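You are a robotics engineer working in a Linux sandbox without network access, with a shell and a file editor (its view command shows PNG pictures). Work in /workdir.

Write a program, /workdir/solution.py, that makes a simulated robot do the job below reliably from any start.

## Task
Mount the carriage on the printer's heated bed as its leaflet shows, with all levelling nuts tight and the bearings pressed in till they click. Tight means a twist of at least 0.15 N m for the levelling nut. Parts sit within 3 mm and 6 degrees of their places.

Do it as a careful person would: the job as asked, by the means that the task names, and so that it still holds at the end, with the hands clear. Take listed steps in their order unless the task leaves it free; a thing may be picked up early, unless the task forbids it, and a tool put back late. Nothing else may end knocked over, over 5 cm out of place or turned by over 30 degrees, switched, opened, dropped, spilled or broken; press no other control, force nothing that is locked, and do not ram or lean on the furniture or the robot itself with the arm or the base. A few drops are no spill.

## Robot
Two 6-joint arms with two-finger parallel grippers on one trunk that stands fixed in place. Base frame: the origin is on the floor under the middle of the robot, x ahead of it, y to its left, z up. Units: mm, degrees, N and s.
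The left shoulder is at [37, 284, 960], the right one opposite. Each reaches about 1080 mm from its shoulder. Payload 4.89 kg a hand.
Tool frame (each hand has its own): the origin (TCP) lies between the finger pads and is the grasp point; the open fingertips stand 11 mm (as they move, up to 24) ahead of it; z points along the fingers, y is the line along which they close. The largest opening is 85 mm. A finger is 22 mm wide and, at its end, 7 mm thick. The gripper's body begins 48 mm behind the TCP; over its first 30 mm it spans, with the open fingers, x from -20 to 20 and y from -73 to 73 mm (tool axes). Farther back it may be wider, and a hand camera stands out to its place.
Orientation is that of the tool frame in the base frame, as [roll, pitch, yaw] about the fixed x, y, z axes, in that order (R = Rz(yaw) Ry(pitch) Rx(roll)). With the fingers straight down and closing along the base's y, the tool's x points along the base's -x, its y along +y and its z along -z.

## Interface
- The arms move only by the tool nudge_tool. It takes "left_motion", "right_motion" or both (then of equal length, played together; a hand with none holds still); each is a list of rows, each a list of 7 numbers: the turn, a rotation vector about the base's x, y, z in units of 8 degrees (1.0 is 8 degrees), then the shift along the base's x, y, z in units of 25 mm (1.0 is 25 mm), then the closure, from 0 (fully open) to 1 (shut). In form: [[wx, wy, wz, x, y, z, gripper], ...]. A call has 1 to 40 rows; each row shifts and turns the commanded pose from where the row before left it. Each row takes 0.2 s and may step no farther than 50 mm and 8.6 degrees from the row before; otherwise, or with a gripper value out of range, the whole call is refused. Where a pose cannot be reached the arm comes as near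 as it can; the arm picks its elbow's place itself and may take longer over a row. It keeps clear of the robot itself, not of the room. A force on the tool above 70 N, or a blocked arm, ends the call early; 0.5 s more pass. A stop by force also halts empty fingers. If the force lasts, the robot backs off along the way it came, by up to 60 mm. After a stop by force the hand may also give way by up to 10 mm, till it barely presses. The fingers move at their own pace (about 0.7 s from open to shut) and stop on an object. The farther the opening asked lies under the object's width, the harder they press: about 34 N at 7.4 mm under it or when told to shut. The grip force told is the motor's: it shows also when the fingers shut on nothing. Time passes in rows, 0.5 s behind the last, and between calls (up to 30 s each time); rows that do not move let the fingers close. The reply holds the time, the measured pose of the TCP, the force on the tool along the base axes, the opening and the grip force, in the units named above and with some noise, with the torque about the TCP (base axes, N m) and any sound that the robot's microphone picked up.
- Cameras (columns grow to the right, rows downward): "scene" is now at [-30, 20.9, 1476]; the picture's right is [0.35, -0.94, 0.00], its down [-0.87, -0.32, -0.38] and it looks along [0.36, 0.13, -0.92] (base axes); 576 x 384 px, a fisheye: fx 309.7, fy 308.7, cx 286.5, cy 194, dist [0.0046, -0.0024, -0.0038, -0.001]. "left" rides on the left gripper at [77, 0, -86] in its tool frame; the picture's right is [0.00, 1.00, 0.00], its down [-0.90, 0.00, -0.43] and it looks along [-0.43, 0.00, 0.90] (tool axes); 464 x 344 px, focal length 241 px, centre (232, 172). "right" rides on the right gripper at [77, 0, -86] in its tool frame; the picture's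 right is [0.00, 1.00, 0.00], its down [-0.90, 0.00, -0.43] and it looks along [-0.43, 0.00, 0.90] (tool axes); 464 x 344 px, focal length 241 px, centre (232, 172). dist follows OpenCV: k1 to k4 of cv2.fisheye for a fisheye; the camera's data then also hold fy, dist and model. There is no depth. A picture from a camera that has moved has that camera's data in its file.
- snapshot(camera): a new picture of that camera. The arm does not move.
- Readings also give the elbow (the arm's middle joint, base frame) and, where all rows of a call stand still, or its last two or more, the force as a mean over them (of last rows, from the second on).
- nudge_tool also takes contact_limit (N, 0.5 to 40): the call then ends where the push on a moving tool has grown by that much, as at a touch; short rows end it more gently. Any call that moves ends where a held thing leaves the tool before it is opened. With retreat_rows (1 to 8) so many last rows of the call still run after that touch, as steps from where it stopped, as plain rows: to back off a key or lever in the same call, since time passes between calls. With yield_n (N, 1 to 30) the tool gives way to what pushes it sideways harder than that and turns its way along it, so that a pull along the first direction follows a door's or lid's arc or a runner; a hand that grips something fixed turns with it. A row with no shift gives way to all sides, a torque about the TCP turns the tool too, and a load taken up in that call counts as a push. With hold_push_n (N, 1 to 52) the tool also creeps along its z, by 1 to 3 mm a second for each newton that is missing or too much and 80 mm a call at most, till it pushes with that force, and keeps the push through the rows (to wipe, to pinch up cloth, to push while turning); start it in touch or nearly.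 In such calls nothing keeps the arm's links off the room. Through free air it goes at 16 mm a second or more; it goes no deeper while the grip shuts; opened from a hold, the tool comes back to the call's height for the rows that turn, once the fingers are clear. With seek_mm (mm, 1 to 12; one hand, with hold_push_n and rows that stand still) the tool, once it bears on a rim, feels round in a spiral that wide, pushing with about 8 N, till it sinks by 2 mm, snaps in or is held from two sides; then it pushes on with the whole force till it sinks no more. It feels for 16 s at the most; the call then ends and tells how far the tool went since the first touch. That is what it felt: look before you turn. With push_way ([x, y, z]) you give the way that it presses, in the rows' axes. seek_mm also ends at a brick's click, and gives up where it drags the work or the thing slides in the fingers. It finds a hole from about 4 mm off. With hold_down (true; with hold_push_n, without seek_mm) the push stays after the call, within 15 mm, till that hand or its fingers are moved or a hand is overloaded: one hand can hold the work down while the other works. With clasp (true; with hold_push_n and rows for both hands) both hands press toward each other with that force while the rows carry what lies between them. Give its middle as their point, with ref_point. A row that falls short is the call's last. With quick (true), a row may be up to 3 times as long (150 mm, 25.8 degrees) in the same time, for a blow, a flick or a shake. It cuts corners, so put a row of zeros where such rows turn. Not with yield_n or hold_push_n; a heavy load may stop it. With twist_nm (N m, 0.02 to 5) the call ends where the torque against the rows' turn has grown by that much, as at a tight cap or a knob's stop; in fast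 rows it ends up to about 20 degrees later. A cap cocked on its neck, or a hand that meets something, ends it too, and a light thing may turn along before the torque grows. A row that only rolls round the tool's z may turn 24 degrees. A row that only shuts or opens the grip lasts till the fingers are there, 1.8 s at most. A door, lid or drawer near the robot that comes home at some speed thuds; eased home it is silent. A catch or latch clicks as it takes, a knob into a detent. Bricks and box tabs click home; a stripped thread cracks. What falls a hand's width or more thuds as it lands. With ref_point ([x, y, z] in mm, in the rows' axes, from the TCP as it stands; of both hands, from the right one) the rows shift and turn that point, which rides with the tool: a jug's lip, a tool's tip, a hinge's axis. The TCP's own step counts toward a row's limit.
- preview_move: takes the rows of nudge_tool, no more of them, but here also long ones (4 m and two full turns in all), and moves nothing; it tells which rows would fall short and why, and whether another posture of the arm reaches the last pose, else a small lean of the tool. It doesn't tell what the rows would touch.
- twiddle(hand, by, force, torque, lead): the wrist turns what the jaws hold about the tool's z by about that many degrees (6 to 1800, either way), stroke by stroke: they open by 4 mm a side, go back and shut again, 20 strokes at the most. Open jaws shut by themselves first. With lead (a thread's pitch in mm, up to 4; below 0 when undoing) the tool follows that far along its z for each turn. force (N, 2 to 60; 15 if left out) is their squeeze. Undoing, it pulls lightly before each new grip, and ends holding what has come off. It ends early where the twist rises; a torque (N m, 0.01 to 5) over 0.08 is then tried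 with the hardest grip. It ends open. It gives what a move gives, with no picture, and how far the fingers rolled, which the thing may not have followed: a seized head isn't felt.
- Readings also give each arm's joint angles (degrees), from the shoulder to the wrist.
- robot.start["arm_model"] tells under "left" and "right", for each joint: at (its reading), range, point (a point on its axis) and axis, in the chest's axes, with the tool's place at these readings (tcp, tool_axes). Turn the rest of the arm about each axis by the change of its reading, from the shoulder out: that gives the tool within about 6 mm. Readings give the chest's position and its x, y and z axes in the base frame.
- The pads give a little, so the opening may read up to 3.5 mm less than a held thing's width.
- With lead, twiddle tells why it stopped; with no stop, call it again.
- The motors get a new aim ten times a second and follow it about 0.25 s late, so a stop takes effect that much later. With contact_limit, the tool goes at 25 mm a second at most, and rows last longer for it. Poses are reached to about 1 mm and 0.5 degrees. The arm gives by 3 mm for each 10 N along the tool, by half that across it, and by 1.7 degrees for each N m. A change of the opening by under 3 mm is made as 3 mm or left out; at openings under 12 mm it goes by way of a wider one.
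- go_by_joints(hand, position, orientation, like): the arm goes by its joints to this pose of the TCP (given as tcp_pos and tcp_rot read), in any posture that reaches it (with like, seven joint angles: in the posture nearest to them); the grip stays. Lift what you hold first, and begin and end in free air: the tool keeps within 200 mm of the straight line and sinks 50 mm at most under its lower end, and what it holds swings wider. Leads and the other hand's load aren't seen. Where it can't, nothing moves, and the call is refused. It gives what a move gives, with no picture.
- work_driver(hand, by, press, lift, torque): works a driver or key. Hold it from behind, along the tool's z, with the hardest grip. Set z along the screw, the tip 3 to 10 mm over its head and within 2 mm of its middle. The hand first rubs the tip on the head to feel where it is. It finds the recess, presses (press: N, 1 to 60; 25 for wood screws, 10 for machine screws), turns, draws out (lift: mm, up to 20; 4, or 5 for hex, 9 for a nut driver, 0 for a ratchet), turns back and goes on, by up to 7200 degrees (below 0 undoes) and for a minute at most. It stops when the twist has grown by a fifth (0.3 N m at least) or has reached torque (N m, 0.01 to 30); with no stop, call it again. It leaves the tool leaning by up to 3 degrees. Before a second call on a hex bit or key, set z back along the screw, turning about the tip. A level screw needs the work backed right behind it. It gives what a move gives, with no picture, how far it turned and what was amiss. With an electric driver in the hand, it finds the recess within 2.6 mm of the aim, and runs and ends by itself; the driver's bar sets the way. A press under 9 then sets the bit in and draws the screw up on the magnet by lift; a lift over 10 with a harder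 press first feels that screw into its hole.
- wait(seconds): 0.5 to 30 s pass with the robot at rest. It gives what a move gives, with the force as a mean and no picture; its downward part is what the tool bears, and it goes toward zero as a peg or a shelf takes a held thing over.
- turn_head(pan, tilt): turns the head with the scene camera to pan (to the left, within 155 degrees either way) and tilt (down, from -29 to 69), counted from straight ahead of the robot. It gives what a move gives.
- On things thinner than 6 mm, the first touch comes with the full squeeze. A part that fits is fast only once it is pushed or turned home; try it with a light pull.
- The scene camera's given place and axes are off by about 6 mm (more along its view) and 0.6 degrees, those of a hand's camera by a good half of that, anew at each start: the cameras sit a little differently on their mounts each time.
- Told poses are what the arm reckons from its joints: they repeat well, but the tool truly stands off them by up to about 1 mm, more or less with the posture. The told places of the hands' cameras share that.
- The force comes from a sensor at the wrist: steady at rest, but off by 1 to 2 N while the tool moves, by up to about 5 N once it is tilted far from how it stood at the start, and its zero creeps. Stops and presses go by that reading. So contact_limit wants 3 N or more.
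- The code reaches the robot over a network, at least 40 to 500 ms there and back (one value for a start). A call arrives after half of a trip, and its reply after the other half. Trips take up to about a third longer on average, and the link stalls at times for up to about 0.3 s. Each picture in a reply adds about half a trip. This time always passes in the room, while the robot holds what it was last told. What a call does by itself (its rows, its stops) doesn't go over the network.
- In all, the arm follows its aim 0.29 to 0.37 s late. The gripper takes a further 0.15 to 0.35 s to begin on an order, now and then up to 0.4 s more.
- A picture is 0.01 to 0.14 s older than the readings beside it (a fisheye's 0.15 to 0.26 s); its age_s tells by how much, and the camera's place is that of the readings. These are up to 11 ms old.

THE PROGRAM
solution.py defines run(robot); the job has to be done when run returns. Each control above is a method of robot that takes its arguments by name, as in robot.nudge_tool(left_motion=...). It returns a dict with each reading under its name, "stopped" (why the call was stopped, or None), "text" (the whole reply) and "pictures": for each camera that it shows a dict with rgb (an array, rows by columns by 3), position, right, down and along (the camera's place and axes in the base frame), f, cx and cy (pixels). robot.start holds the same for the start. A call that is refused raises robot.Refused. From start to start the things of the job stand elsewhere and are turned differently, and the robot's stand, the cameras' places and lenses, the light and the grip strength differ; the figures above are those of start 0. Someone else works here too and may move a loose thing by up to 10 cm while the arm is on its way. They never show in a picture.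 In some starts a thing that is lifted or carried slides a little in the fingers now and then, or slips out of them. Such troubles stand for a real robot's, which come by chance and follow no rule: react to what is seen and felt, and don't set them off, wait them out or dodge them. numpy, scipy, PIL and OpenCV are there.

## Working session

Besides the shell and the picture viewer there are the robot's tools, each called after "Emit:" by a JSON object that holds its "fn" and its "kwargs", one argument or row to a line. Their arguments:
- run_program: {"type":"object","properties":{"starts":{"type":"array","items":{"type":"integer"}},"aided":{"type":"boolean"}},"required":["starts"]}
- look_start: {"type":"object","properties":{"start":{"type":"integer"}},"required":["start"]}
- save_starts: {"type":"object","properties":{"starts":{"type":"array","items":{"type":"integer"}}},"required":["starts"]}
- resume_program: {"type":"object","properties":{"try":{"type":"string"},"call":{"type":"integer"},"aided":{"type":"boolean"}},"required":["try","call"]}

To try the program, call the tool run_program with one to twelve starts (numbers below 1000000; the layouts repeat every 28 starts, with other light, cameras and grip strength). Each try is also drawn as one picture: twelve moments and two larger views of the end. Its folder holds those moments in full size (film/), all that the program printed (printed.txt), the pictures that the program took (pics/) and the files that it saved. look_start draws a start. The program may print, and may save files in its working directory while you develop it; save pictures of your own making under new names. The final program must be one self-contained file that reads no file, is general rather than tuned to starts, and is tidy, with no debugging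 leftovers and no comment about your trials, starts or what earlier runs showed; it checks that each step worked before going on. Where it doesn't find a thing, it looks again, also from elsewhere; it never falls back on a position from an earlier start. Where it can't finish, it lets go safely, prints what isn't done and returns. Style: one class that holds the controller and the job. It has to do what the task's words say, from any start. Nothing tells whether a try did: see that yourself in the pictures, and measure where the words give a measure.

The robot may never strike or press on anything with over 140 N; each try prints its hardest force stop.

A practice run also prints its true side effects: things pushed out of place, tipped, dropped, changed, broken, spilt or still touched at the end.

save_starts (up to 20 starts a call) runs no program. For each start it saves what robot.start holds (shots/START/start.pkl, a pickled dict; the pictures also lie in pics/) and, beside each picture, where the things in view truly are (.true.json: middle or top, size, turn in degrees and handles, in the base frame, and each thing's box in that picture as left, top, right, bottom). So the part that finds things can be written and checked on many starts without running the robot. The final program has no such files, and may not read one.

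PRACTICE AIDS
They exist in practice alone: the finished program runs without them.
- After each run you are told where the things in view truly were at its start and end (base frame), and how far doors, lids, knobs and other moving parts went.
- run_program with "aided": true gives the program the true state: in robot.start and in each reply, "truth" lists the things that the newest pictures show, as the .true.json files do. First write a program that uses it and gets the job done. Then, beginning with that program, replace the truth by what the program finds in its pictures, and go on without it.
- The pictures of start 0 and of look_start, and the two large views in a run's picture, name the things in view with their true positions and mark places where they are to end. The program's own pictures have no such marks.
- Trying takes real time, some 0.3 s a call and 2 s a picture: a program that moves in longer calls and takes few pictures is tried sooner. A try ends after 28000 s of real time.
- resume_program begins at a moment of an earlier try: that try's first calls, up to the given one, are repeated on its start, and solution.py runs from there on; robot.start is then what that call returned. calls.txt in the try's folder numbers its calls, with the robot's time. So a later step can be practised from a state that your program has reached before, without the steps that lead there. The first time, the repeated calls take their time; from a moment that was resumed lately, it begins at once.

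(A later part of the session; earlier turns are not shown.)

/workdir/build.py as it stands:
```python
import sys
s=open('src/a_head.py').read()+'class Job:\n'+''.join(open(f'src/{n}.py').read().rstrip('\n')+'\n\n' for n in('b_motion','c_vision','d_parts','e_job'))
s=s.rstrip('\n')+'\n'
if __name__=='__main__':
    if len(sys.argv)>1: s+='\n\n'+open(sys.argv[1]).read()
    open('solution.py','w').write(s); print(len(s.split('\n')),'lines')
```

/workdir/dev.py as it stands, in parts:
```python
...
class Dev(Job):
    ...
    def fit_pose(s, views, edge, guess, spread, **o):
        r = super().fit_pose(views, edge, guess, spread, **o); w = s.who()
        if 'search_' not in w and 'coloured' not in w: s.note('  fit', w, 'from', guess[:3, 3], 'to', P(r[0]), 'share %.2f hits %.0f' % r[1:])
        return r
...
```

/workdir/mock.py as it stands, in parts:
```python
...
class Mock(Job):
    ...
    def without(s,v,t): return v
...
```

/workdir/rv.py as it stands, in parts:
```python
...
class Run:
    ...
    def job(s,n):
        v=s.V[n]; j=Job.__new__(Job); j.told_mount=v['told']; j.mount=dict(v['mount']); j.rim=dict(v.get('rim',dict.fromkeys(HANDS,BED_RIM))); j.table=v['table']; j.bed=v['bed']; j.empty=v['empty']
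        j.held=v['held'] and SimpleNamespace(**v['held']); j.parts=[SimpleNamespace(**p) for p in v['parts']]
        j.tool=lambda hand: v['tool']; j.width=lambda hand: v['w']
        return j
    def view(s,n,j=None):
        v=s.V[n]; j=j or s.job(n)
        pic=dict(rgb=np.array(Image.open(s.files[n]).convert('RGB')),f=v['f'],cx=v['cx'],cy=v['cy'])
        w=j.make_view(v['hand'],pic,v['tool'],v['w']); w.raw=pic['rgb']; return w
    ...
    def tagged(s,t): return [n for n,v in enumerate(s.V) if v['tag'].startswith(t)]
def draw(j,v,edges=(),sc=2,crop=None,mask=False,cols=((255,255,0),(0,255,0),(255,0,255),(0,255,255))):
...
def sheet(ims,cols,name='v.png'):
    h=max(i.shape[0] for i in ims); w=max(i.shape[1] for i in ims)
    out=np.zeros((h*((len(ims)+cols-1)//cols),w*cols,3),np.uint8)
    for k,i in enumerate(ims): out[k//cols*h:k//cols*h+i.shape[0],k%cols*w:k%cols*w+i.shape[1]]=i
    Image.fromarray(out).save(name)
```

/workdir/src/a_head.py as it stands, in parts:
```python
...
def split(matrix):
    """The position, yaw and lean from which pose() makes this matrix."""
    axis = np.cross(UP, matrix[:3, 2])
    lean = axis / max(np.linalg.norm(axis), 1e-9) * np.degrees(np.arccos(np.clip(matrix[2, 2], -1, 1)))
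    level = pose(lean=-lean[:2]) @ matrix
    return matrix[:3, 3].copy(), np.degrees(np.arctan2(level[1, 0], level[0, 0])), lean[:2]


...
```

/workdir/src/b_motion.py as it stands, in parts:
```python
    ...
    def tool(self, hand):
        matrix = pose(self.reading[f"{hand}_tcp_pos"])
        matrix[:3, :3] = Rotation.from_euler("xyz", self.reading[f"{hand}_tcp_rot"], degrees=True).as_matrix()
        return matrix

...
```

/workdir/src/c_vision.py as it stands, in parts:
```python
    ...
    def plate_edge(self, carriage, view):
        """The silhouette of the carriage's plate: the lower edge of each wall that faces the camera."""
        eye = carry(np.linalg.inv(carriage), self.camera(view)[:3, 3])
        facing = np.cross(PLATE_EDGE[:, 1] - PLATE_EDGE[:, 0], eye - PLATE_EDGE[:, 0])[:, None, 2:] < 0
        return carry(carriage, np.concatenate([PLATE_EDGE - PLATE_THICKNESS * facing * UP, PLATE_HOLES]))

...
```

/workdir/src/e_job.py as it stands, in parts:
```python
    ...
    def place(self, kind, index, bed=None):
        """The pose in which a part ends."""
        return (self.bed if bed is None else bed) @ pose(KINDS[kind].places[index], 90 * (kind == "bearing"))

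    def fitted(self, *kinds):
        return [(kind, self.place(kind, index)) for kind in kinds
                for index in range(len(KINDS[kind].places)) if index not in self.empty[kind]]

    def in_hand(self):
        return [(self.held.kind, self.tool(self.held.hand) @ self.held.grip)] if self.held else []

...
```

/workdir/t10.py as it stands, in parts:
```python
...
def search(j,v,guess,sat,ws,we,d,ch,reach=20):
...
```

```bash
cd /workdir; awk '$1>=300 && $1<=500' runs/026_start93/dev.txt | grep -E "TAKE|INSPECTED|THINGS|TROUBLE|check_hold|left the|set_fingers|seat|feel<put" | cut -c1-230; echo; awk '$1>=1040 && $1<=1130' runs/026_start84/dev.txt | grep -E "TAKE|INSPECTED|THINGS|TROUBLE|check_hold|left the|set_fingers|rise" | cut -c1-230
```

```text
305   . set_fingers<take<fit_next l 2  [675.3, 186.1, 767.6] [-179.9, 0.2, 134.7] w 14.4 F [-0.2, 0.0, -0.2] T [-0.01, -0.02, 0.0]  
307   . move<rise<cross l 4  [675.4, 186.1, 839.0] [-179.8, 0.1, 134.7] w 7.4 F [0.0, 0.0, -0.7] T [0.01, 0.0, -0.02] stopped in row 4 (left hand): the held thing left the tool; the commanded pose is now the measured one 
307 TROUBLE stopped in row 4 (left hand): the held thing left the tool; the commanded pose is now the measured one
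329 THINGS bed [809.6 -46.  744.5] y89.3 l[0. 0.] c[786 167] s[690 177] s[943 -23] n[ 758 -271] n[ 666 -268] n[650 -91] n[ 970 -250] b[ 736 -332] b[ 738 -186] b[ 932 -342] b[954 -96]
329 TAKE Rs~15 [942.7 -23.  748.5] y0.0 l[0. 0.] cost 9
348 INSPECTED spacer [942.  -22.9 748.5] y0.0 l[0. 0.] TRUE d[1.  0.1] z[740.0, 758.0] y-122.0 t0
359   . set_fingers<take<move_aside r 2  [940.1, -22.7, 770.8] [-179.9, 14.7, -179.7] w 13.7 F [-0.6, 0.4, -0.2] T [-0.11, -0.11, 0.0]  
372   . set_fingers<release<set_down r 2  [670.8, -21.6, 770.5] [-179.8, 15.2, -170.0] w 28.1 F [0.0, 0.2, 0.0] T [-0.1, -0.01, 0.0]  
374 TAKE Rs [672.8 -21.3 748.2] y10.0 l[-0.1 -0.2] cost 0
384 INSPECTED spacer [672.4 -21.6 748.5] y10.0 l[-0.1 -0.2] TRUE d[0.4 0.4] z[740.0, 758.0] y-105.0 t0
395   . set_fingers<take<fit_next r 2  [672.8, -21.3, 767.8] [179.8, 0.3, -155.0] w 14.4 F [0.3, -0.5, 0.5] T [0.05, 0.05, -0.01]  
401   fit check_hold<aim<put_on from [744.8  34.9 820.2] to [745.   34.9 820.2] y-70.7 l[-0.3  0.2] share 0.40 hits 11
410   . feel<put_on<fit_next r 20 {'contact_limit': 4.0} [746.5, 33.0, 772.4] [179.9, 0.2, 124.7] w 16.0 F [0.1, -0.3, 1.1] T [0.01, 0.0, -0.02] stopped in row 20 (right hand): the force on the tool changed by as much as was asked
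412   . set_fingers<release<fit_next r 2  [746.5, 33.0, 772.4] [179.9, 0.2, 124.7] w 30.0 F [0.3, -0.1, 0.6] T [-0.01, 0.04, -0.02]  
415 TAKE Ls [690.1 176.7 748.5] y0.0 l[0. 0.] cost 39
430 INSPECTED spacer [688.8 178.4 748.5] y0.0 l[0. 0.] TRUE d[-0.2  3.4] z[737.0, 758.0] y60.0 t90
439   . set_fingers<take<fit_next l 2  [689.0, 178.0, 768.3] [-180.0, 0.0, 165.0] w 13.7 F [0.4, 0.2, 0.2] T [-0.02, 0.06, 0.0]  
445   fit check_hold<aim<put_on from [ 744.9 -126.   820.5] to [ 744.  -126.9  820.5] y59.4 l[0.2 0.1] share 0.25 hits 7
450   . feel<put_on<fit_next l 21 {'contact_limit': 4.0} [745.9, -126.3, 807.1] [-179.9, -0.2, -135.6] w 13.7 F [-0.1, 0.0, 0.9] T [0.03, 0.0, -0.01] stopped in row 4 (left hand): the force on the tool changed by as much as was as
467   . seat<put_on<fit_next l 5 {'hold_push_n': 8, 'seek_mm': 4} [744.5, -116.2, 803.2] [179.7, -0.5, -135.6] w 13.3 F [-4.0, 3.7, 7.7] T [0.01, 0.04, -0.03]  
469   . feel<seat<put_on l 16 {'contact_limit': 4.0} [744.5, -116.4, 803.3] [179.8, -0.4, -135.6] w 13.7 F [0.1, 2.5, 2.4] T [0.03, 0.01, -0.02] stopped in row 3 (left hand): the force on the tool changed by as much as was asked; 
473   fit check_hold<aim<put_on from [ 746.3 -126.7  819.7] to [ 745.4 -127.5  819.7] y59.4 l[ 0.1 -0.1] share 0.24 hits 7
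480   . feel<put_on<fit_next l 20 {'contact_limit': 4.0} [748.0, -124.6, 807.0] [-179.8, -0.2, -135.1] w 13.7 F [0.2, -0.2, 1.2] T [0.04, 0.03, -0.01] stopped in row 5 (left hand): the force on the tool changed by as much as was a
498   . seat<put_on<fit_next l 5 {'hold_push_n': 8, 'seek_mm': 4} [755.2, -132.1, 803.1] [180.0, 0.1, -135.1] w 13.7 F [2.6, 3.3, 6.9] T [0.05, 0.02, -0.07]  
500   . feel<seat<put_on l 16 {'contact_limit': 4.0} [754.7, -132.8, 803.1] [179.9, -0.1, -135.1] w 13.7 F [-0.4, 1.1, 1.5] T [0.01, 0.03, -0.04] stopped in row 3 (left hand): the force on the tool changed by as much as was asked;
500 TROUBLE the spacer does not go onto its place

1044   . set_fingers<take<fit_next l 2  [646.5, -190.3, 769.3] [-179.9, -0.1, 91.4] w 24.1 F [0.4, 0.8, 0.2] T [-0.12, 0.07, -0.02]  
1046   . move<rise<cross l 4  [646.4, -190.3, 839.7] [-179.9, -0.1, 91.4] w 24.1 F [0.6, 1.6, -0.2] T [-0.24, 0.09, -0.05]  
1048   . cross<travel<aim l 12  [719.8, -71.6, 838.9] [179.7, -0.2, 141.2] w 16.1 F [0.5, 0.8, -0.3] T [-0.14, 0.04, -0.02] stopped in row 7 (left hand): the held thing left the tool; the commanded pose is now the measured one 
1048 TROUBLE stopped in row 7 (left hand): the held thing left the tool; the commanded pose is now the measured one
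1066 THINGS bed [814.8   3.7 744.4] y92.8 l[0. 0.] n[ 753 -100] n[896 -94] n[901  76] n[758 102] n[ 768 -102] b[ 628 -290] b[ 696 -108] b[ 794 -220] b[ 908 -130]
1066 TAKE Rb [ 628.  -290.   746.9] y84.0 l[0. 0.] cost 2
1081 INSPECTED bearing [ 624.9 -292.5  746.9] y67.6 l[0. 0.] TRUE d[-0.1  0.5] z[740.0, 755.0] y160.0 t0
1090   . set_fingers<take<fit_next r 2  [625.4, -292.5, 768.2] [179.8, -0.1, -112.0] w 24.1 F [0.2, 0.0, 0.7] T [0.02, 0.03, -0.01]  
1091   . move<rise<cross r 4  [625.3, -292.5, 840.0] [179.8, -0.1, -112.0] w 24.1 F [-0.2, 0.0, -0.6] T [0.01, -0.02, -0.03]  
1102   . move<rise<cross r 3  [782.6, 28.4, 838.9] [179.8, -0.2, -177.3] w 24.1 F [0.0, 0.0, -0.7] T [0.03, 0.02, -0.03]  
1114   . move<rise<cross r 3  [783.2, 28.8, 839.2] [179.8, -0.2, -177.3] w 24.1 F [-0.5, 0.4, -0.5] T [-0.05, -0.06, -0.02]  
1122   . move<rise<cross r 3  [783.4, 27.7, 839.1] [-179.8, -0.3, -177.8] w 24.1 F [0.0, 0.3, -0.3] T [-0.02, 0.02, -0.03]  
```

```bash
cd /workdir; awk '$1>=880 && $1<=1160' runs/026_start92/dev.txt | grep -E "TAKE|INSPECTED|THINGS|TROUBLE|fit locate|left the|set_fingers|press|feel<put|LOOK.*aim" | cut -c1-230; cat > t26.py <<'EOF'
from rv import *
R=Run('026_start92'); ims=[]
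ns=[n for n in R.tagged('aim') if R.V[n]['held']['kind']=='bearing']; print(ns)
for n in (ns[0],ns[1],ns[5],ns[7]):
    j=R.job(n); v=j.without(R.view(n),j.fitted('nut','bearing')+j.in_hand())
    c,sh,h=j.fit_pose([v],j.plate_edge,j.place('carriage',0),(20,20,0,5,0,0),reaches=(14,8,4,2,2)); print(n,sh,h)
    ims.append(draw(j,v,[j.plate_edge(c,v)],sc=2,mask=True))
sheet(ims,2)
EOF
python3 t26.py
```

```text
881   fit locate_bed<check_nut<step from [638.4 -67.8 744. ] to [639.  -67.3 744. ] y134.5 l[0. 0.] share 0.92 hits 47
892   . set_fingers<release<tighten l 2  [629.7, 36.3, 794.4] [-179.9, -0.1, 92.0] w 43.1 F [0.8, -0.4, -0.2] T [0.04, 0.11, 0.04]  
893 TAKE Rb [ 648.  -292.   746.5] y24.0 l[0. 0.] cost 2
905 INSPECTED bearing [ 647.2 -291.1  746.5] y18.3 l[0. 0.] TRUE d[-1.8 -1.1] z[740.0, 755.0] y-72.0 t0
913   . set_fingers<take<fit_next r 2  [647.4, -291.3, 768.3] [179.7, 0.3, -161.9] w 23.9 F [0.2, -0.2, -0.4] T [0.02, 0.05, 0.03]  
917 LOOK 61 aim<put_on<fit_next
917   fit locate_carriage<aim<put_on from [639.  -67.3 766. ] to [638.5 -67.  766. ] y134.7 l[0. 0.] share 0.71 hits 70
924   . feel<put_on<fit_next r 10 {'contact_limit': 4.0} [597.1, -70.2, 797.6] [179.9, -0.2, -135.4] w 23.9 F [0.4, 0.3, -1.4] T [-0.11, 0.01, 0.04] stopped in row 9 (right hand): the force on the tool changed by as much as was as
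927 LOOK 62 aim<put_on<fit_next
927   fit locate_carriage<aim<put_on from [638.5 -67.  766. ] to [638.7 -66.5 766. ] y135.5 l[0. 0.] share 0.70 hits 70
931   . feel<put_on<fit_next r 9 {'contact_limit': 4.0} [597.4, -69.6, 798.0] [-179.6, 0.3, -134.2] w 23.9 F [0.1, -0.6, -0.5] T [0.08, 0.02, 0.03] stopped in row 9 (right hand): the force on the tool changed by as much as was ask
934 LOOK 63 aim<put_on<fit_next
934   fit locate_carriage<aim<put_on from [638.7 -66.5 766. ] to [639.1 -66.3 766. ] y135.6 l[0. 0.] share 0.68 hits 65
938   . feel<put_on<fit_next r 10 {'contact_limit': 4.0} [598.5, -70.6, 797.8] [-179.7, -0.2, -134.2] w 23.9 F [-0.5, 0.4, 0.1] T [0.0, -0.02, 0.05] stopped in row 10 (right hand): the force on the tool changed by as much as was a
942 LOOK 64 aim<put_on<fit_next
942   fit locate_carriage<aim<put_on from [639.1 -66.3 766. ] to [638.7 -66.8 766. ] y134.2 l[0. 0.] share 0.66 hits 65
947   . feel<put_on<fit_next r 10 {'contact_limit': 4.0} [596.4, -70.1, 798.1] [179.9, 0.0, -135.9] w 23.9 F [0.8, -0.1, -0.5] T [-0.03, 0.08, 0.02] stopped in row 10 (right hand): the force on the tool changed by as much as was a
950 LOOK 65 aim<put_on<fit_next
950   fit locate_carriage<aim<put_on from [638.7 -66.8 766. ] to [638.4 -67.  766. ] y134.7 l[0. 0.] share 0.70 hits 71
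960   . feel<put_on<fit_next r 10 {'contact_limit': 4.0} [597.5, -69.7, 796.9] [-179.4, -0.1, -134.9] w 23.9 F [0.3, 0.5, -0.8] T [-0.07, 0.04, 0.02] stopped in row 10 (right hand): the force on the tool changed by as much as was 
960 TROUBLE the bearing does not go onto its place
970   . set_fingers<release<set_down r 2  [647.6, -291.1, 768.3] [179.6, 0.5, -161.9] w 38.0 F [0.1, -0.2, 0.0] T [0.01, 0.01, 0.03]  
988 THINGS bed [639.6 -68.2 744. ] y134.3 l[0. 0.] n[756 -99] n[769 -65] n[ 670 -198] b[ 494 -116] b[ 624 -234] b[ 650 -292] b[766   0] b[848 -32]?51
988 TAKE Rb [ 494.  -116.   746.5] y48.0 l[0. 0.] cost 1
1004 INSPECTED bearing [ 493.7 -116.8  746.5] y60.5 l[0. 0.] TRUE d[-0.3 -0.8] z[740.0, 755.0] y-27.0 t0
1014   . set_fingers<take<fit_next r 2  [493.4, -116.5, 768.0] [-179.6, 0.1, -119.5] w 23.9 F [-0.4, 0.0, 0.5] T [-0.03, -0.09, 0.04]  
1018 LOOK 74 aim<put_on<fit_next
1018   fit locate_carriage<aim<put_on from [639.6 -68.2 766. ] to [638.8 -66.7 766. ] y134.6 l[0. 0.] share 0.74 hits 73
1022   . feel<put_on<fit_next r 10 {'contact_limit': 4.0} [597.4, -70.1, 795.0] [180.0, -0.3, -135.4] w 23.9 F [0.5, -0.6, 0.0] T [0.08, 0.08, 0.05] stopped in row 10 (right hand): the force on the tool changed by as much as was a
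1024   . press_in<put_on<fit_next r 6 {'hold_push_n': 28} [597.5, -69.7, 793.4] [180.0, -0.2, -135.6] w 23.9 F [-6.7, -3.4, 27.1] T [-0.1, 0.25, -0.09]  ['heard: snap']
1026   . set_fingers<release<fit_next r 2  [597.8, -70.2, 793.9] [180.0, -0.1, -135.7] w 31.9 F [0.0, -0.4, -0.7] T [0.03, -0.01, 0.03]  
1028 TAKE Lb [ 624.  -234.   746.5] y132.0 l[0. 0.] cost 5
1042 INSPECTED bearing [ 622.4 -235.6  746.5] y146.5 l[0. 0.] TRUE d[-0.6 -0.6] z[740.0, 755.0] y-125.0 t0
1050   . set_fingers<take<fit_next l 2  [622.6, -235.5, 768.1] [-180.0, 0.0, 146.6] w 23.9 F [-0.4, 0.9, 0.8] T [-0.13, -0.04, 0.02]  
1056 LOOK 77 aim<put_on<fit_next
1056   fit locate_carriage<aim<put_on from [638.8 -66.7 766. ] to [640.5 -66.3 766. ] y133.8 l[0. 0.] share 0.69 hits 64
1062   . feel<put_on<fit_next l 9 {'contact_limit': 4.0} [635.9, -108.0, 794.9] [-179.9, -0.4, -136.1] w 23.9 F [0.8, 0.9, 0.3] T [-0.17, 0.15, 0.01] stopped in row 9 (left hand): the force on the tool changed by as much as was as
1064   . press_in<put_on<fit_next l 6 {'hold_push_n': 28} [636.1, -108.3, 794.2] [-179.9, -0.2, -136.1] w 23.9 F [-5.9, 6.2, 27.3] T [0.02, 0.33, 0.01]  ['heard: snap']
1066   . set_fingers<release<fit_next l 2  [636.4, -108.8, 794.8] [-179.9, -0.3, -136.1] w 31.9 F [1.1, 0.3, -0.5] T [-0.06, 0.17, 0.03]  
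1068 TAKE Rb [ 650.  -292.   746.5] y24.0 l[0. 0.] cost 6
1081 INSPECTED bearing [ 647.9 -290.6  746.5] y17.0 l[0. 0.] TRUE d[-1.1 -0.6] z[740.0, 755.0] y-72.0 t0
1088   . set_fingers<take<fit_next r 2  [648.3, -291.1, 769.2] [179.9, 0.0, -163.2] w 23.9 F [-0.9, 0.1, -0.8] T [-0.01, -0.09, 0.05]  
1096 LOOK 80 aim<put_on<fit_next
1096   fit locate_carriage<aim<put_on from [640.5 -66.3 766. ] to [639.5 -68.8 766. ] y135.1 l[0. 0.] share 0.53 hits 50
1096 TROUBLE the carriage is not where it was
1108   . set_fingers<release<set_down r 2  [649.0, -291.3, 769.3] [-180.0, 0.2, -163.4] w 38.0 F [-0.4, -0.1, -0.7] T [0.02, -0.05, 0.04]  
1126 THINGS bed [640.4 -67.4 744. ] y134.4 l[0. 0.] n[756 -98] n[769 -64] n[ 671 -199] b[ 650 -292] b[766  -2] b[844 -32]?77
1126 TAKE Rb [766.   -2.  746.5] y24.0 l[0. 0.] cost 0
1142 INSPECTED bearing [766.7  -2.6 746.5] y3.2 l[0. 0.] TRUE d[-0.3 -0.6] z[740.0, 755.0] y-85.0 t0
1150   . set_fingers<take<fit_next r 2  [766.0, -2.3, 768.1] [179.9, 0.0, -176.7] w 23.9 F [0.2, -0.3, -0.5] T [0.05, 0.02, 0.02]  
1157 LOOK 89 aim<put_on<fit_next
1157   fit locate_carriage<aim<put_on from [640.4 -67.4 766. ] to [639.7 -68.9 766. ] y135.1 l[0. 0.] share 0.47 hits 42
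1157 TROUBLE the carriage is not where it was
[61, 62, 63, 64, 65, 74, 77, 80, 89, 98, 107, 116, 125, 134, 143]
61 0.7142857142857143 70.0
62 0.7034138380879104 69.63797
74 0.7448979591836735 73.0
80 0.5319148936170213 50.0
```

View /workdir/v.png

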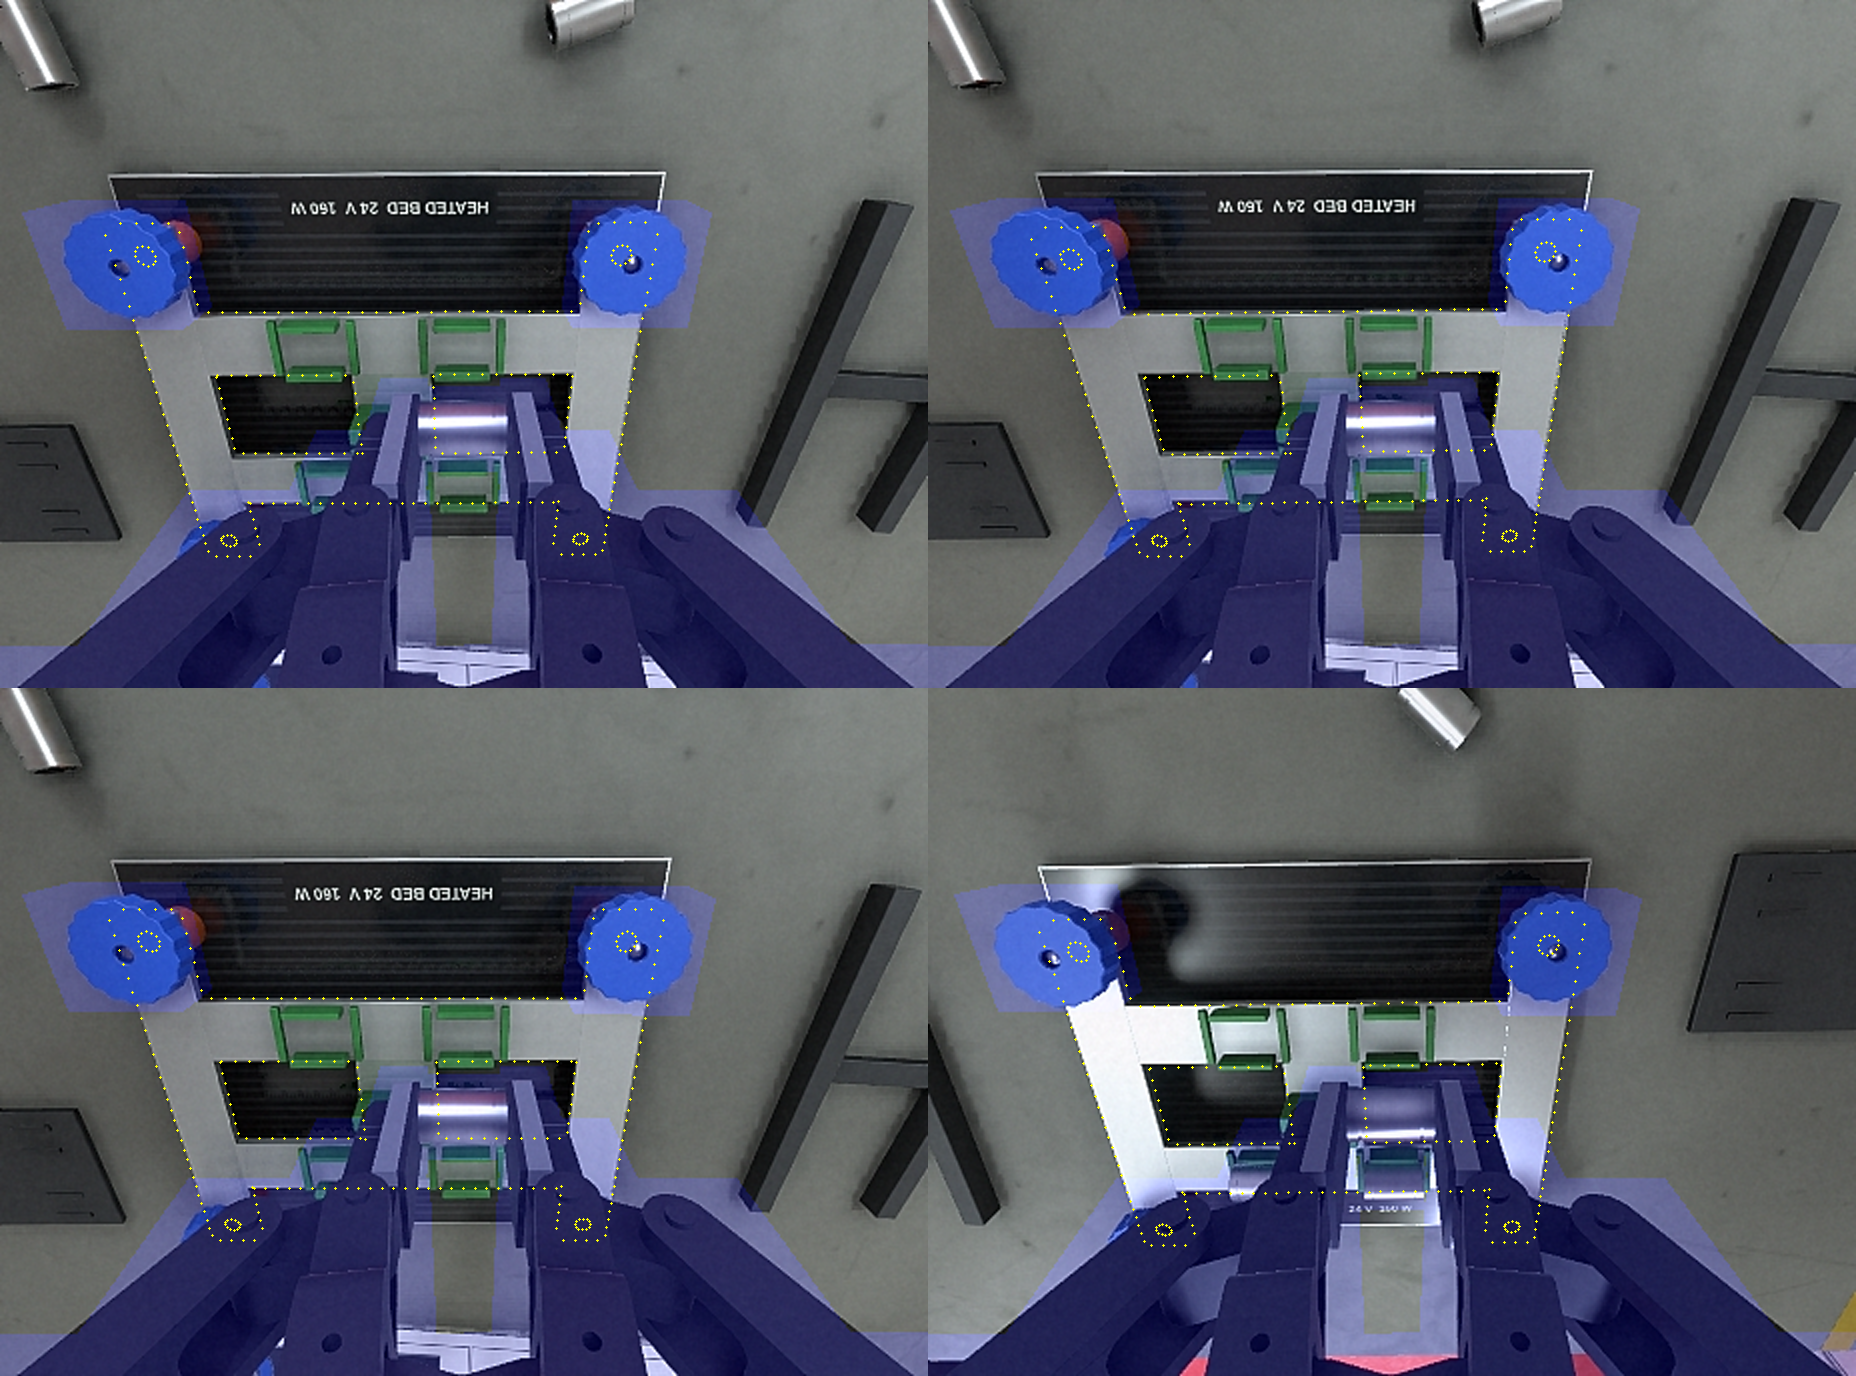

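```bash
cd /workdir; cat > st.py <<'EOF'
import sys,glob,re,numpy as np
np.set_printoptions(precision=1,suppress=True,linewidth=200)
for d in sorted(sum((glob.glob(f'runs/{a}*') for a in sys.argv[1:]),[])):
    L=open(d+'/dev.txt').read().split('\n'); out=[]; kind=None
    for l in L:
        if ' CAL ' in l and 'right' in l: out.append('T'+re.search(r'table (\S+)',l)[1])
        m=re.search(r'INSPECTED (\w+) \[.*?\] y(\S+) .*TRUE d\[(.*?)\] z\S+ \S+ y(\S+)',l)
        if m:
            kind=m[1]; e=np.array(m[3].split(),float); y=np.radians(float(m[2]))
            ins='%+.1f,%+.0f'%(e@[np.cos(y),np.sin(y)],(float(m[2])-float(m[4]))%180-90) if kind=='bearing' else ''; new=True
        if 'locate_carriage<aim' in l: sh=re.search(r'share (\S+)',l)[1][1:]
        if 'feel<put_on' in l:
            z=eval(re.findall(r'\[[-\d., ]+\]',l)[0])[2]; h=l.split()[3]
            if new: out.append('| '+h+kind[0]+(' ('+ins+')' if ins else '')); new=False
            out.append('%.1f'%(z-700)+('/'+sh if kind=='bearing' else ''))
        if 'seat<' in l: out.append('S%.0f'%(eval(re.findall(r'\[[-\d., ]+\]',l)[0])[2]-700))
        if 'press_in' in l: out.append('P' if 'snap' in l else 'p')
    print(d[-3:].strip('t'),' '.join(out))
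EOF
python3 st.py 026
```

```text
84 T739.4 | rs 72.3 | ls 72.7 | ls 71.5 | rs 105.0 S73 | lc 98.1 | rn 99.0 | ln 99.4 | rn 99.9 | rn 99.0 | rb (+0.4,-2) 97.9/.76 98.2/.68 98.3/.75 95.0/.63 P | rb (+0.7,-5) 98.0/.67 98.1/.71 98.2/.59 95.2/.66 P | lb (-0.4,-4) 96.0/.63 P | rb (-0.8,-3) 95.5/.79 P
85 T739.6 | rs 72.4 | ls 73.2 | rs 73.3 | rs 73.1 | lc 94.5 | rn 98.4 | rn 99.2 | rn 99.4 | rn 100.3 | lb (+0.2,-1) 97.0/.79 97.8/.79 98.0/.75 95.0/.76 P | rb (+0.9,+1) 96.3/.71 P | rb (+0.1,-3) 97.9/.79 98.7/.82 98.5/.80 96.0/.86 P | lb (+0.9,-0) 96.4/.67 P
86 T738.7 | rs 71.8 | ls 71.9 | ls 71.5 | ls 72.2 | lc 94.2 | rn 98.3 | ln 97.6 | rn 97.6 | rn 98.2 | rb (+1.4,+1) 94.1/.86 P | rb (+0.4,+1) 95.5/.76 | lb (-0.2,+1) 94.4/.78 P | rb (+0.9,+1) 95.5/.67 P
87 T739.5 | rs 73.0 | ls 73.3 | ls 73.1 | ls 72.8 | lc 93.7 | rn 100.0 | ln 98.8 | ln 100.1 | rn 97.7 | rb (-0.4,-2) 96.0/.71 P | rb (-0.4,-8) 95.8/.66 P | rb (-0.3,-2) 95.7/.80 P | rb (+0.4,+4) 99.6/.66 100.2/.70 98.8/.65 96.6/.69 P
88 T738.6 | rs 71.9 | ls 71.7 | ls 71.6 | ls 71.5 | lc 92.2 | rn 98.4 | ln 98.5 | rn 98.2 | ln 98.6 | lb (+1.0,+0) 94.6/.71 P | rb (+0.3,+0) 97.1/.71 97.8/.75 94.7/.74 P | rb (+0.2,+3) 94.8/.78 P | rb (-0.5,+2) 95.0/.81 P
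89 T739.3 | ls 104.2 S71 | ls 71.8 | rs 105.7 S73 | ls 72.0 | rc 93.4 | rn 99.4 | rn 99.5 | rn 99.8 | rn 99.3 | rb (-0.3,+2) 95.3/.74 P | rb (-0.2,+4) 98.2/.73 98.4/.64 99.0/.70 95.9/.69 P | rb (+0.1,+6) 98.1/.81 96.9/.76 P | lb (+0.2,+0) 95.5/.61 P
90 T739.0 | rs 71.9 | ls 72.7 | ls 72.0 | ls 72.5 | lc 92.7 | rn 97.9 | ln 99.2 | rn 99.1 | rn 98.9 | rb (-1.3,-3) 94.5/.71 P | rb (-0.2,-2) 95.9/.71 | rb (+1.5,-0) 95.8/.66 P | lb (+0.3,-4) 95.5/.67 P
91 T739.1 | rs 72.8 | ls 104.6 S72 | rs 72.7 | ls 72.9 | lc 92.6 | rn 98.2 | ln 98.6 | rn 99.7 | rn 98.7 | rb (+0.5,+1) 97.4/.61 98.5/.76 95.5/.68 P | rb (-0.6,-2) 95.4/.68 P | rb (+0.7,+2) 95.5/.82 P | lb (-1.3,-1) 98.7/.69 98.8/.80 96.1/.78 P
92 T739.0 | ls 72.1 | rs 72.1 | ls 103.9 S72 | ls 73.2 | rc 92.9 | rn 98.5 | rn 99.5 | rn 98.8 | rn 98.3 | rb (-2.1,+0) 97.6/.71 98.0/.70 97.8/.68 98.1/.66 96.9/.70 | rb (-0.8,-2) 95.0/.74 P | lb (+0.2,+2) 94.9/.69 P
93 T739.5 | rs 72.9 | ls 105.2 S72 | rs 72.4 | ls 107.1 S103 S103 107.0 S103 S103 | ls 107.1 S104 S103 106.9 S103 S103 | ls 106.6 S103 S103 106.4 S103 S103 | ls 109.2 S103 S103 108.5 S103 S103 | ls 107.2 S104 S104 107.0 S103 S103 | ls 107.0 S103 S103 107.0 S103 S103
94 T739.5 | rs 72.9 | ls 72.3 | ls 72.3 | rs 73.0 | lc 93.4 | rn 99.4 | ln 99.1 | rn 98.4 | rn 98.7 | lb (+0.5,+6) 95.5/.76 P | rb (+0.4,-1) 95.8/.76 P | lb (+0.6,+6) 96.2/.74 P | rb (+0.3,-2) 95.5/.68 P
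95 T739.5 | ls 72.3 | ls 105.4 S73 | ls 72.1 | ls 73.0 | lc 93.2 | ln 98.5 | ln 104.9 S99
```

```bash
cd /workdir; grep -n "feel<put_on" runs/026_start86/dev.txt | tail -4 | cut -c1-330; grep -n "feel<put_on" runs/026_start90/dev.txt | tail -4 | cut -c1-330;  grep -h "press_in" runs/026_start*/dev.txt | cut -c1-230 | head -50
```

```text
621:1055   . feel<put_on<fit_next r 9 {'contact_limit': 4.0} [849.6, -37.8, 794.1] [-180.0, 0.3, -179.7] w 24.0 F [-0.1, 0.2, 1.8] T [-0.08, 0.04, 0.03]  
650:1094   . feel<put_on<fit_next r 9 {'contact_limit': 4.0} [785.5, 16.6, 795.5] [179.8, 0.1, 180.0] w 24.0 F [-0.5, -0.4, 0.2] T [0.01, -0.01, 0.02] stopped in row 9 (right hand): the force on the tool changed by as much as was asked; the commanded pose now l ['heard: snap']
679:1135   . feel<put_on<fit_next l 10 {'contact_limit': 4.0} [785.0, -39.0, 794.4] [-179.9, -0.1, -179.8] w 24.0 F [0.2, -0.3, 1.3] T [0.05, 0.05, 0.0] stopped in row 10 (left hand): the force on the tool changed by as much as was asked; the commanded pose now l 
708:1179   . feel<put_on<fit_next r 10 {'contact_limit': 4.0} [849.4, 16.8, 795.5] [-179.8, -0.4, 0.2] w 24.0 F [2.0, 0.1, 2.8] T [-0.06, -0.06, 0.01]  
614:1121   . feel<put_on<fit_next r 10 {'contact_limit': 4.0} [835.9, -71.1, 794.5] [179.8, -0.3, -179.1] w 24.1 F [-0.8, 0.3, 1.0] T [-0.03, -0.06, 0.02] stopped in row 10 (right hand): the force on the tool changed by as much as was asked; the commanded pose now  
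641:1160   . feel<put_on<fit_next r 9 {'contact_limit': 4.0} [773.2, -17.4, 795.9] [179.9, -0.4, -179.6] w 24.1 F [-0.2, -0.6, -4.8] T [-0.02, -0.09, -0.03] stopped in row 9 (right hand): the force on the tool changed by as much as was asked; the commanded pose now l ['heard: snap']
668:1202   . feel<put_on<fit_next r 10 {'contact_limit': 4.0} [773.3, -70.7, 795.8] [-180.0, -0.2, 179.7] w 24.1 F [-0.4, -0.1, 1.3] T [-0.02, -0.05, -0.01] stopped in row 10 (right hand): the force on the tool changed by as much as was asked; the commanded pose now  
720:1284   . feel<put_on<fit_next l 10 {'contact_limit': 4.0} [837.8, -16.1, 795.5] [-179.9, 0.0, 0.2] w 24.1 F [0.0, -0.5, 0.5] T [0.06, -0.04, -0.01] stopped in row 10 (left hand): the force on the tool changed by as much as was asked; the commanded pose now l 
1132   . press_in<put_on<fit_next r 6 {'hold_push_n': 28} [782.1, 28.0, 794.2] [179.9, 0.7, -177.0] w 24.1 F [-8.4, -4.3, 26.9] T [-0.06, 0.06, -0.12]  ['heard: snap']
1206   . press_in<put_on<fit_next r 6 {'hold_push_n': 28} [784.9, -25.8, 794.4] [179.8, 0.4, -177.6] w 24.1 F [-8.6, -3.9, 26.9] T [-0.09, 0.05, -0.07]  ['heard: snap']
1256   . press_in<put_on<fit_next l 6 {'hold_push_n': 28} [850.8, -23.8, 795.0] [-179.7, -0.2, 2.7] w 24.1 F [-2.9, 3.5, 27.0] T [-0.02, 0.2, -0.11]  ['heard: snap']
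1330   . press_in<put_on<fit_next r 6 {'hold_push_n': 28} [848.2, 30.9, 794.4] [179.8, 0.4, -177.2] w 24.1 F [-7.1, -3.3, 27.2] T [-0.04, 0.05, -0.14]  ['heard: snap']
943   . press_in<put_on<fit_next l 6 {'hold_push_n': 28} [710.8, 0.4, 794.5] [179.9, 0.4, -179.8] w 24.1 F [-4.7, 3.2, 26.4] T [0.01, 0.01, -0.07]  ['heard: snap']
979   . press_in<put_on<fit_next r 6 {'hold_push_n': 28} [711.7, -53.3, 794.0] [-180.0, 0.1, 180.0] w 24.1 F [-9.1, -3.3, 27.3] T [-0.12, -0.01, -0.02]  ['heard: snap']
1073   . press_in<put_on<fit_next r 6 {'hold_push_n': 28} [774.8, -53.6, 794.0] [-180.0, 0.2, 179.4] w 24.1 F [-7.1, -3.0, 25.7] T [-0.07, 0.01, -0.06]  ['heard: snap']
1149   . press_in<put_on<fit_next l 6 {'hold_push_n': 28} [777.0, 0.4, 794.5] [180.0, -0.7, 0.1] w 24.1 F [-6.8, 3.0, 26.5] T [0.21, 0.21, -0.01]  ['heard: snap']
1057   . press_in<put_on<fit_next r 6 {'hold_push_n': 28} [849.9, -37.8, 793.1] [-180.0, 0.2, -179.9] w 24.0 F [-6.8, -2.9, 27.1] T [-0.07, 0.13, -0.06]  ['heard: snap']
1137   . press_in<put_on<fit_next l 6 {'hold_push_n': 28} [785.1, -39.1, 793.5] [-179.9, 0.1, 180.0] w 24.0 F [-7.4, 3.8, 27.5] T [0.2, 0.22, -0.08]  ['heard: snap']
1181   . press_in<put_on<fit_next r 6 {'hold_push_n': 28} [849.9, 17.0, 793.2] [-179.8, -0.7, 0.0] w 24.0 F [-4.8, -3.2, 26.6] T [-0.12, 0.13, -0.1]  ['heard: snap']
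1024   . press_in<put_on<fit_next r 6 {'hold_push_n': 28} [849.5, -42.0, 795.0] [-179.8, 0.1, 179.1] w 24.1 F [-8.0, -3.1, 26.8] T [-0.07, 0.13, 0.05]  ['heard: snap']
1068   . press_in<put_on<fit_next r 6 {'hold_push_n': 28} [788.3, 13.1, 795.1] [-179.8, 0.1, 178.3] w 24.1 F [-8.2, -3.9, 26.9] T [-0.09, 0.04, -0.11]  ['heard: snap']
1135   . press_in<put_on<fit_next r 6 {'hold_push_n': 28} [787.6, -40.5, 794.6] [-179.9, 0.1, 178.4] w 24.1 F [-8.0, -3.3, 27.7] T [-0.11, 0.19, 0.02]  ['heard: snap']
1250   . press_in<put_on<fit_next r 6 {'hold_push_n': 28} [854.1, 12.5, 795.3] [-179.7, -0.4, -0.8] w 24.1 F [-4.9, -3.0, 27.8] T [-0.06, 0.11, 0.07]  ['heard: snap']
1169   . press_in<put_on<fit_next l 6 {'hold_push_n': 28} [829.5, 69.8, 793.1] [179.7, 0.1, -178.4] w 24.1 F [-8.5, 3.4, 27.1] T [0.02, 0.2, -0.05]  ['heard: snap']
1232   . press_in<put_on<fit_next r 6 {'hold_push_n': 28} [765.9, 66.2, 794.4] [-179.9, 0.1, -178.4] w 24.1 F [-8.2, -5.2, 28.4] T [-0.1, 0.2, -0.04]  ['heard: snap']
1269   . press_in<put_on<fit_next r 6 {'hold_push_n': 28} [769.3, 13.2, 794.6] [180.0, -0.1, -178.5] w 24.1 F [-7.3, -4.4, 28.1] T [-0.1, 0.28, -0.03]  ['heard: snap']
1337   . press_in<put_on<fit_next r 6 {'hold_push_n': 28} [833.1, 15.2, 794.5] [179.7, -0.1, -178.1] w 24.1 F [-6.8, -3.6, 27.6] T [-0.12, 0.23, -0.02]  ['heard: snap']
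1011   . press_in<put_on<fit_next r 6 {'hold_push_n': 28} [668.0, 19.1, 794.0] [179.7, 0.3, -144.9] w 23.9 F [-7.7, -4.7, 27.4] T [-0.06, 0.0, -0.12]  ['heard: snap']
1245   . press_in<put_on<fit_next r 6 {'hold_push_n': 28} [699.3, -26.1, 793.9] [-179.8, 0.1, -144.2] w 23.9 F [-6.1, -5.2, 26.6] T [0.11, -0.08, -0.02]  ['heard: snap']
1328   . press_in<put_on<fit_next r 6 {'hold_push_n': 28} [751.3, 12.5, 793.7] [-179.6, 0.3, -143.9] w 23.9 F [-8.4, -4.4, 27.3] T [-0.02, 0.09, 0.0]  ['heard: snap']
1372   . press_in<put_on<fit_next l 6 {'hold_push_n': 28} [720.5, 57.0, 793.4] [179.9, -0.1, 35.4] w 23.9 F [-5.1, 4.0, 28.1] T [0.0, 0.16, -0.09]  ['heard: snap']
1123   . press_in<put_on<fit_next r 6 {'hold_push_n': 28} [836.3, -71.1, 793.4] [179.9, 0.0, -179.3] w 24.1 F [-8.2, -2.5, 27.4] T [-0.1, 0.07, -0.09]  ['heard: snap']
1204   . press_in<put_on<fit_next r 6 {'hold_push_n': 28} [773.8, -70.5, 793.4] [179.9, 0.1, 179.7] w 24.1 F [-6.1, -0.8, 25.1] T [-0.05, 0.14, -0.01]  ['heard: snap']
1286   . press_in<put_on<fit_next l 6 {'hold_push_n': 28} [838.2, -16.0, 794.1] [179.7, -0.1, 0.2] w 24.1 F [-7.3, 3.8, 26.5] T [0.16, 0.11, -0.19]  ['heard: snap']
1039   . press_in<put_on<fit_next r 6 {'hold_push_n': 28} [762.5, 26.9, 793.9] [-179.8, 0.4, 177.9] w 24.0 F [-6.3, -5.1, 26.1] T [0.05, 0.16, 0.0]  ['heard: snap']
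1078   . press_in<put_on<fit_next r 6 {'hold_push_n': 28} [763.3, -26.5, 793.6] [179.9, 0.1, 178.0] w 24.0 F [-6.5, -3.7, 27.3] T [-0.06, 0.24, 0.04]  ['heard: snap']
1111   . press_in<put_on<fit_next r 6 {'hold_push_n': 28} [825.3, -28.2, 794.2] [180.0, 0.2, 177.9] w 24.0 F [-7.4, -3.3, 26.6] T [-0.11, 0.16, -0.06]  ['heard: snap']
1204   . press_in<put_on<fit_next l 6 {'hold_push_n': 28} [827.3, 25.7, 794.4] [179.8, 0.4, 178.4] w 24.0 F [-7.7, 3.1, 26.5] T [0.09, 0.02, 0.05]  ['heard: snap']
1024   . press_in<put_on<fit_next r 6 {'hold_push_n': 28} [597.5, -69.7, 793.4] [180.0, -0.2, -135.6] w 23.9 F [-6.7, -3.4, 27.1] T [-0.1, 0.25, -0.09]  ['heard: snap']
1064   . press_in<put_on<fit_next l 6 {'hold_push_n': 28} [636.1, -108.3, 794.2] [-179.9, -0.2, -136.1] w 23.9 F [-5.9, 6.2, 27.3] T [0.02, 0.33, 0.01]  ['heard: snap']
1122   . press_in<put_on<fit_next l 6 {'hold_push_n': 28} [837.4, 70.3, 794.1] [-179.7, 0.9, 176.6] w 24.1 F [-5.4, 2.5, 26.5] T [0.17, -0.01, 0.07]  ['heard: snap']
1168   . press_in<put_on<fit_next r 6 {'hold_push_n': 28} [774.1, 73.9, 793.8] [179.7, 0.3, 176.9] w 24.1 F [-5.2, -4.8, 26.2] T [-0.05, 0.45, 0.02]  ['heard: snap']
1267   . press_in<put_on<fit_next l 6 {'hold_push_n': 28} [770.3, 19.9, 794.0] [-179.8, 0.0, 175.7] w 24.1 F [-7.6, 3.9, 27.8] T [0.17, 0.1, 0.08]  ['heard: snap']
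1355   . press_in<put_on<fit_next r 6 {'hold_push_n': 28} [833.6, 16.2, 793.7] [-179.6, -0.3, -3.2] w 24.1 F [-2.9, -3.4, 26.2] T [-0.06, 0.32, 0.04]  ['heard: snap']
```

```bash
cd /workdir; cat > t27.py <<'EOF'
from rv import *
ALL=['026_start%d'%s for s in range(84,93)]+['026_start94']
def truth(V,name): return [t for t in V['truth'] if t['name']==name]
for name in ALL:
    R=Run(name); out=[]; last=None
    for n in R.tagged('aim'):
        V=R.V[n]
        if V['held']['kind']!='bearing' or (last is not None and np.allclose(last,V['held']['grip'])): continue
        last=V['held']['grip']
        j=R.job(n); v=j.without(R.view(n),j.fitted('nut','bearing')+j.in_hand())
        t=truth(V,'bed carriage')[0]; tb=min(truth(V,'linear bearing'),key=lambda t:-t['centre'][2])
        c,sh,h=j.fit_pose([v],j.plate_edge,j.place('carriage',0),(20,20,0,5,0,0),reaches=(14,8,4,2,2))
        c2,sh2,h=j.fit_pose([v],j.plate_edge,j.place('carriage',0),(20,20,2,5,0,0),reaches=(14,8,4,2,2))
        A=v.tool[:2,:2]
        eb=((v.tool@j.held.grip)[:3,3]-tb['centre'])
        out.append('%s c%s z%s b%s'%(v.hand[0],((c[:2,3]-t['centre'][:2])@A).round(1),np.r_[(c2[:2,3]-t['centre'][:2])@A,c2[2,3]-700].round(1),np.r_[eb[:2]@A,eb[2]].round(1)))
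    print(name[-2:],'%.1f'%j.table,*out,sep='\n   ')
EOF
python3 t27.py
```

```text
84
   739.4
   r c[0.3 0.8] z[ 0.1  0.5 65.8] b[ 1.4  0.1 -0.4]
   r c[-0.2  0.2] z[-0.6  0.4 65.6] b[ 1.4  0.1 -1.3]
   l c[-1.8  0.9] z[-1.9  0.8 66.2] b[ 0.8  0.2 -0.8]
   r c[0.3 0.6] z[ 0.2  0.5 65.7] b[-0.7  0.2 -0.9]
85
   739.6
   l c[-0.9  0.9] z[-1.1  0.7 66.3] b[ 0.9 -0.2 -0.3]
   r c[-0.2  0.1] z[-0.6  0.5 65.8] b[ 1.3 -0.3 -0.5]
   r c[0.4 0.1] z[ 0.2  0.4 66. ] b[1.1 0.2 0. ]
   l c[ 0.1 -0.8] z[ 0.2 -0.9 66.8] b[-0.6 -0.7 -0.2]
86
   738.7
   r c[0.8 1.4] z[ 0.8  1.5 65.6] b[ 0.8  1.7 -1.8]
   r c[0.3 1.8] z[ 0.   1.6 65.1] b[ 0.8  0.8 -1.1]
   l c[ 0.6 -0.1] z[ 0.4 -0.1 65.4] b[ 0.6 -0.7 -1.2]
   r c[-1.3 -1.8] z[-1.6 -1.6 65.2] b[-0.8 -1.1 -1.4]
87
   739.5
   r c[-0.4 -0.9] z[-0.4 -0.9 66.6] b[ 0.5 -0.5 -0.9]
   r c[-0.4 -0.4] z[-0.5 -0.4 66.5] b[-0.9 -0.1 -0.2]
   r c[-1.1 -0.3] z[-1.1 -0.3 66.6] b[-0.4  0.  -0.4]
   r c[-1.3 -0.4] z[-1.  -0.5 67. ] b[ 1.6  0.2 -0.1]
88
   738.6
   l c[0.2 2.2] z[ 0.1  1.9 64.7] b[ 0.5  1.7 -2. ]
   r c[-0.4  0.7] z[-0.4  0.6 65.6] b[-0.2 -0.2 -1. ]
   r c[-0.5 -0.2] z[-0.7 -0.1 65.1] b[-0.4  0.4 -1. ]
   r c[0.3 0.3] z[ 0.   0.3 65.1] b[-0.2 -0.3 -0.8]
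89
   739.3
   r c[-0.2 -0.1] z[-0.3 -0.2 66. ] b[ 0.3  0.  -0.5]
   r c[-1.  -0.7] z[-1.4 -0.4 65.7] b[ 1.1  0.4 -0.6]
   r c[ 0.3 -0.2] z[ 0.2 -0.2 65.8] b[ 1.3  0.3 -1. ]
   l c[-0.6 -0.4] z[-0.7 -0.2 65.6] b[ 0.1 -0.3 -0.8]
90
   739.0
   r c[ 1.1 -0.9] z[ 0.9 -0.4 65. ] b[ 2.2 -0.1 -1.3]
   r c[-0.4  0.3] z[-0.9 -0.7 64.6] b[ 1.2 -0.4 -1.1]
   r c[ 0.5 -0.2] z[ 0.1  0.3 65.1] b[ 1.6  0.2 -0.4]
   l c[0.1 0.3] z[-0.6  0.6 65. ] b[-0.3 -0.2 -1. ]
91
   739.1
   r c[0.8 0.6] z[ 0.2 -0.2 64.9] b[ 0.2  0.7 -0.5]
   r c[-1.3  0. ] z[-1.5  0.2 65.5] b[-1.1  0.5 -0.5]
   r c[1.  0.4] z[ 0.9  0.6 65.5] b[ 1.1  0.5 -1.2]
   l c[0.4 1.5] z[ 0.2  0.9 65. ] b[ 0.7  0.7 -0.6]
92
   739.0
   r c[0.4 0.3] z[ 0.1  0.  65.4] b[ 1.4  0.1 -1.2]
   r c[1.4 0.3] z[ 1.  -0.1 65.2] b[ 1.3 -0.4 -0.9]
   l c[-0.2 -0.5] z[-0.5 -0.3 65.1] b[ 0.2  0.  -0.9]
   r c[-2.3  0.3] z[-2.8 -0.4 65. ] b[-0.1  0.3 -1.2]
   r c[-2.3  0.4] z[-2.8 -0.2 64.9] b[-0.8  0.3 -1. ]
   r c[-2.2  0.2] z[-2.6 -0.4 65.1] b[-0.1 -0.2 -0.6]
   r c[-2.4  0.3] z[-2.9 -0.4 64.8] b[-0.2 -0.  -1.3]
   r c[-2.   0.3] z[-2.6 -0.4 64.8] b[-0.1  0.8 -1.2]
   r c[-2.4  0.2] z[-3.  -0.5 64.7] b[-1.4 -0.1 -1.1]
   r c[-2.4 -0.2] z[-2.8 -0.5 65. ] b[-0.8  0.3 -1.3]
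   r c[-2.4  0.4] z[-2.9 -0.4 64.8] b[-0.9  0.  -1. ]
94
   739.5
   l c[0.2 0.8] z[ 0.   0.4 65.4] b[-1.5  0.1 -0.9]
   r c[-0.5 -0.1] z[-0.6 -0.1 66.5] b[-0.2  0.3 -0.5]
   l c[-1.3 -0.3] z[-1.5 -0.1 65.9] b[ 0.2 -0.2  0.3]
   r c[-1.3 -0.1] z[-1.2 -0.1 66.6] b[ 0.6  0.2 -0.8]
```

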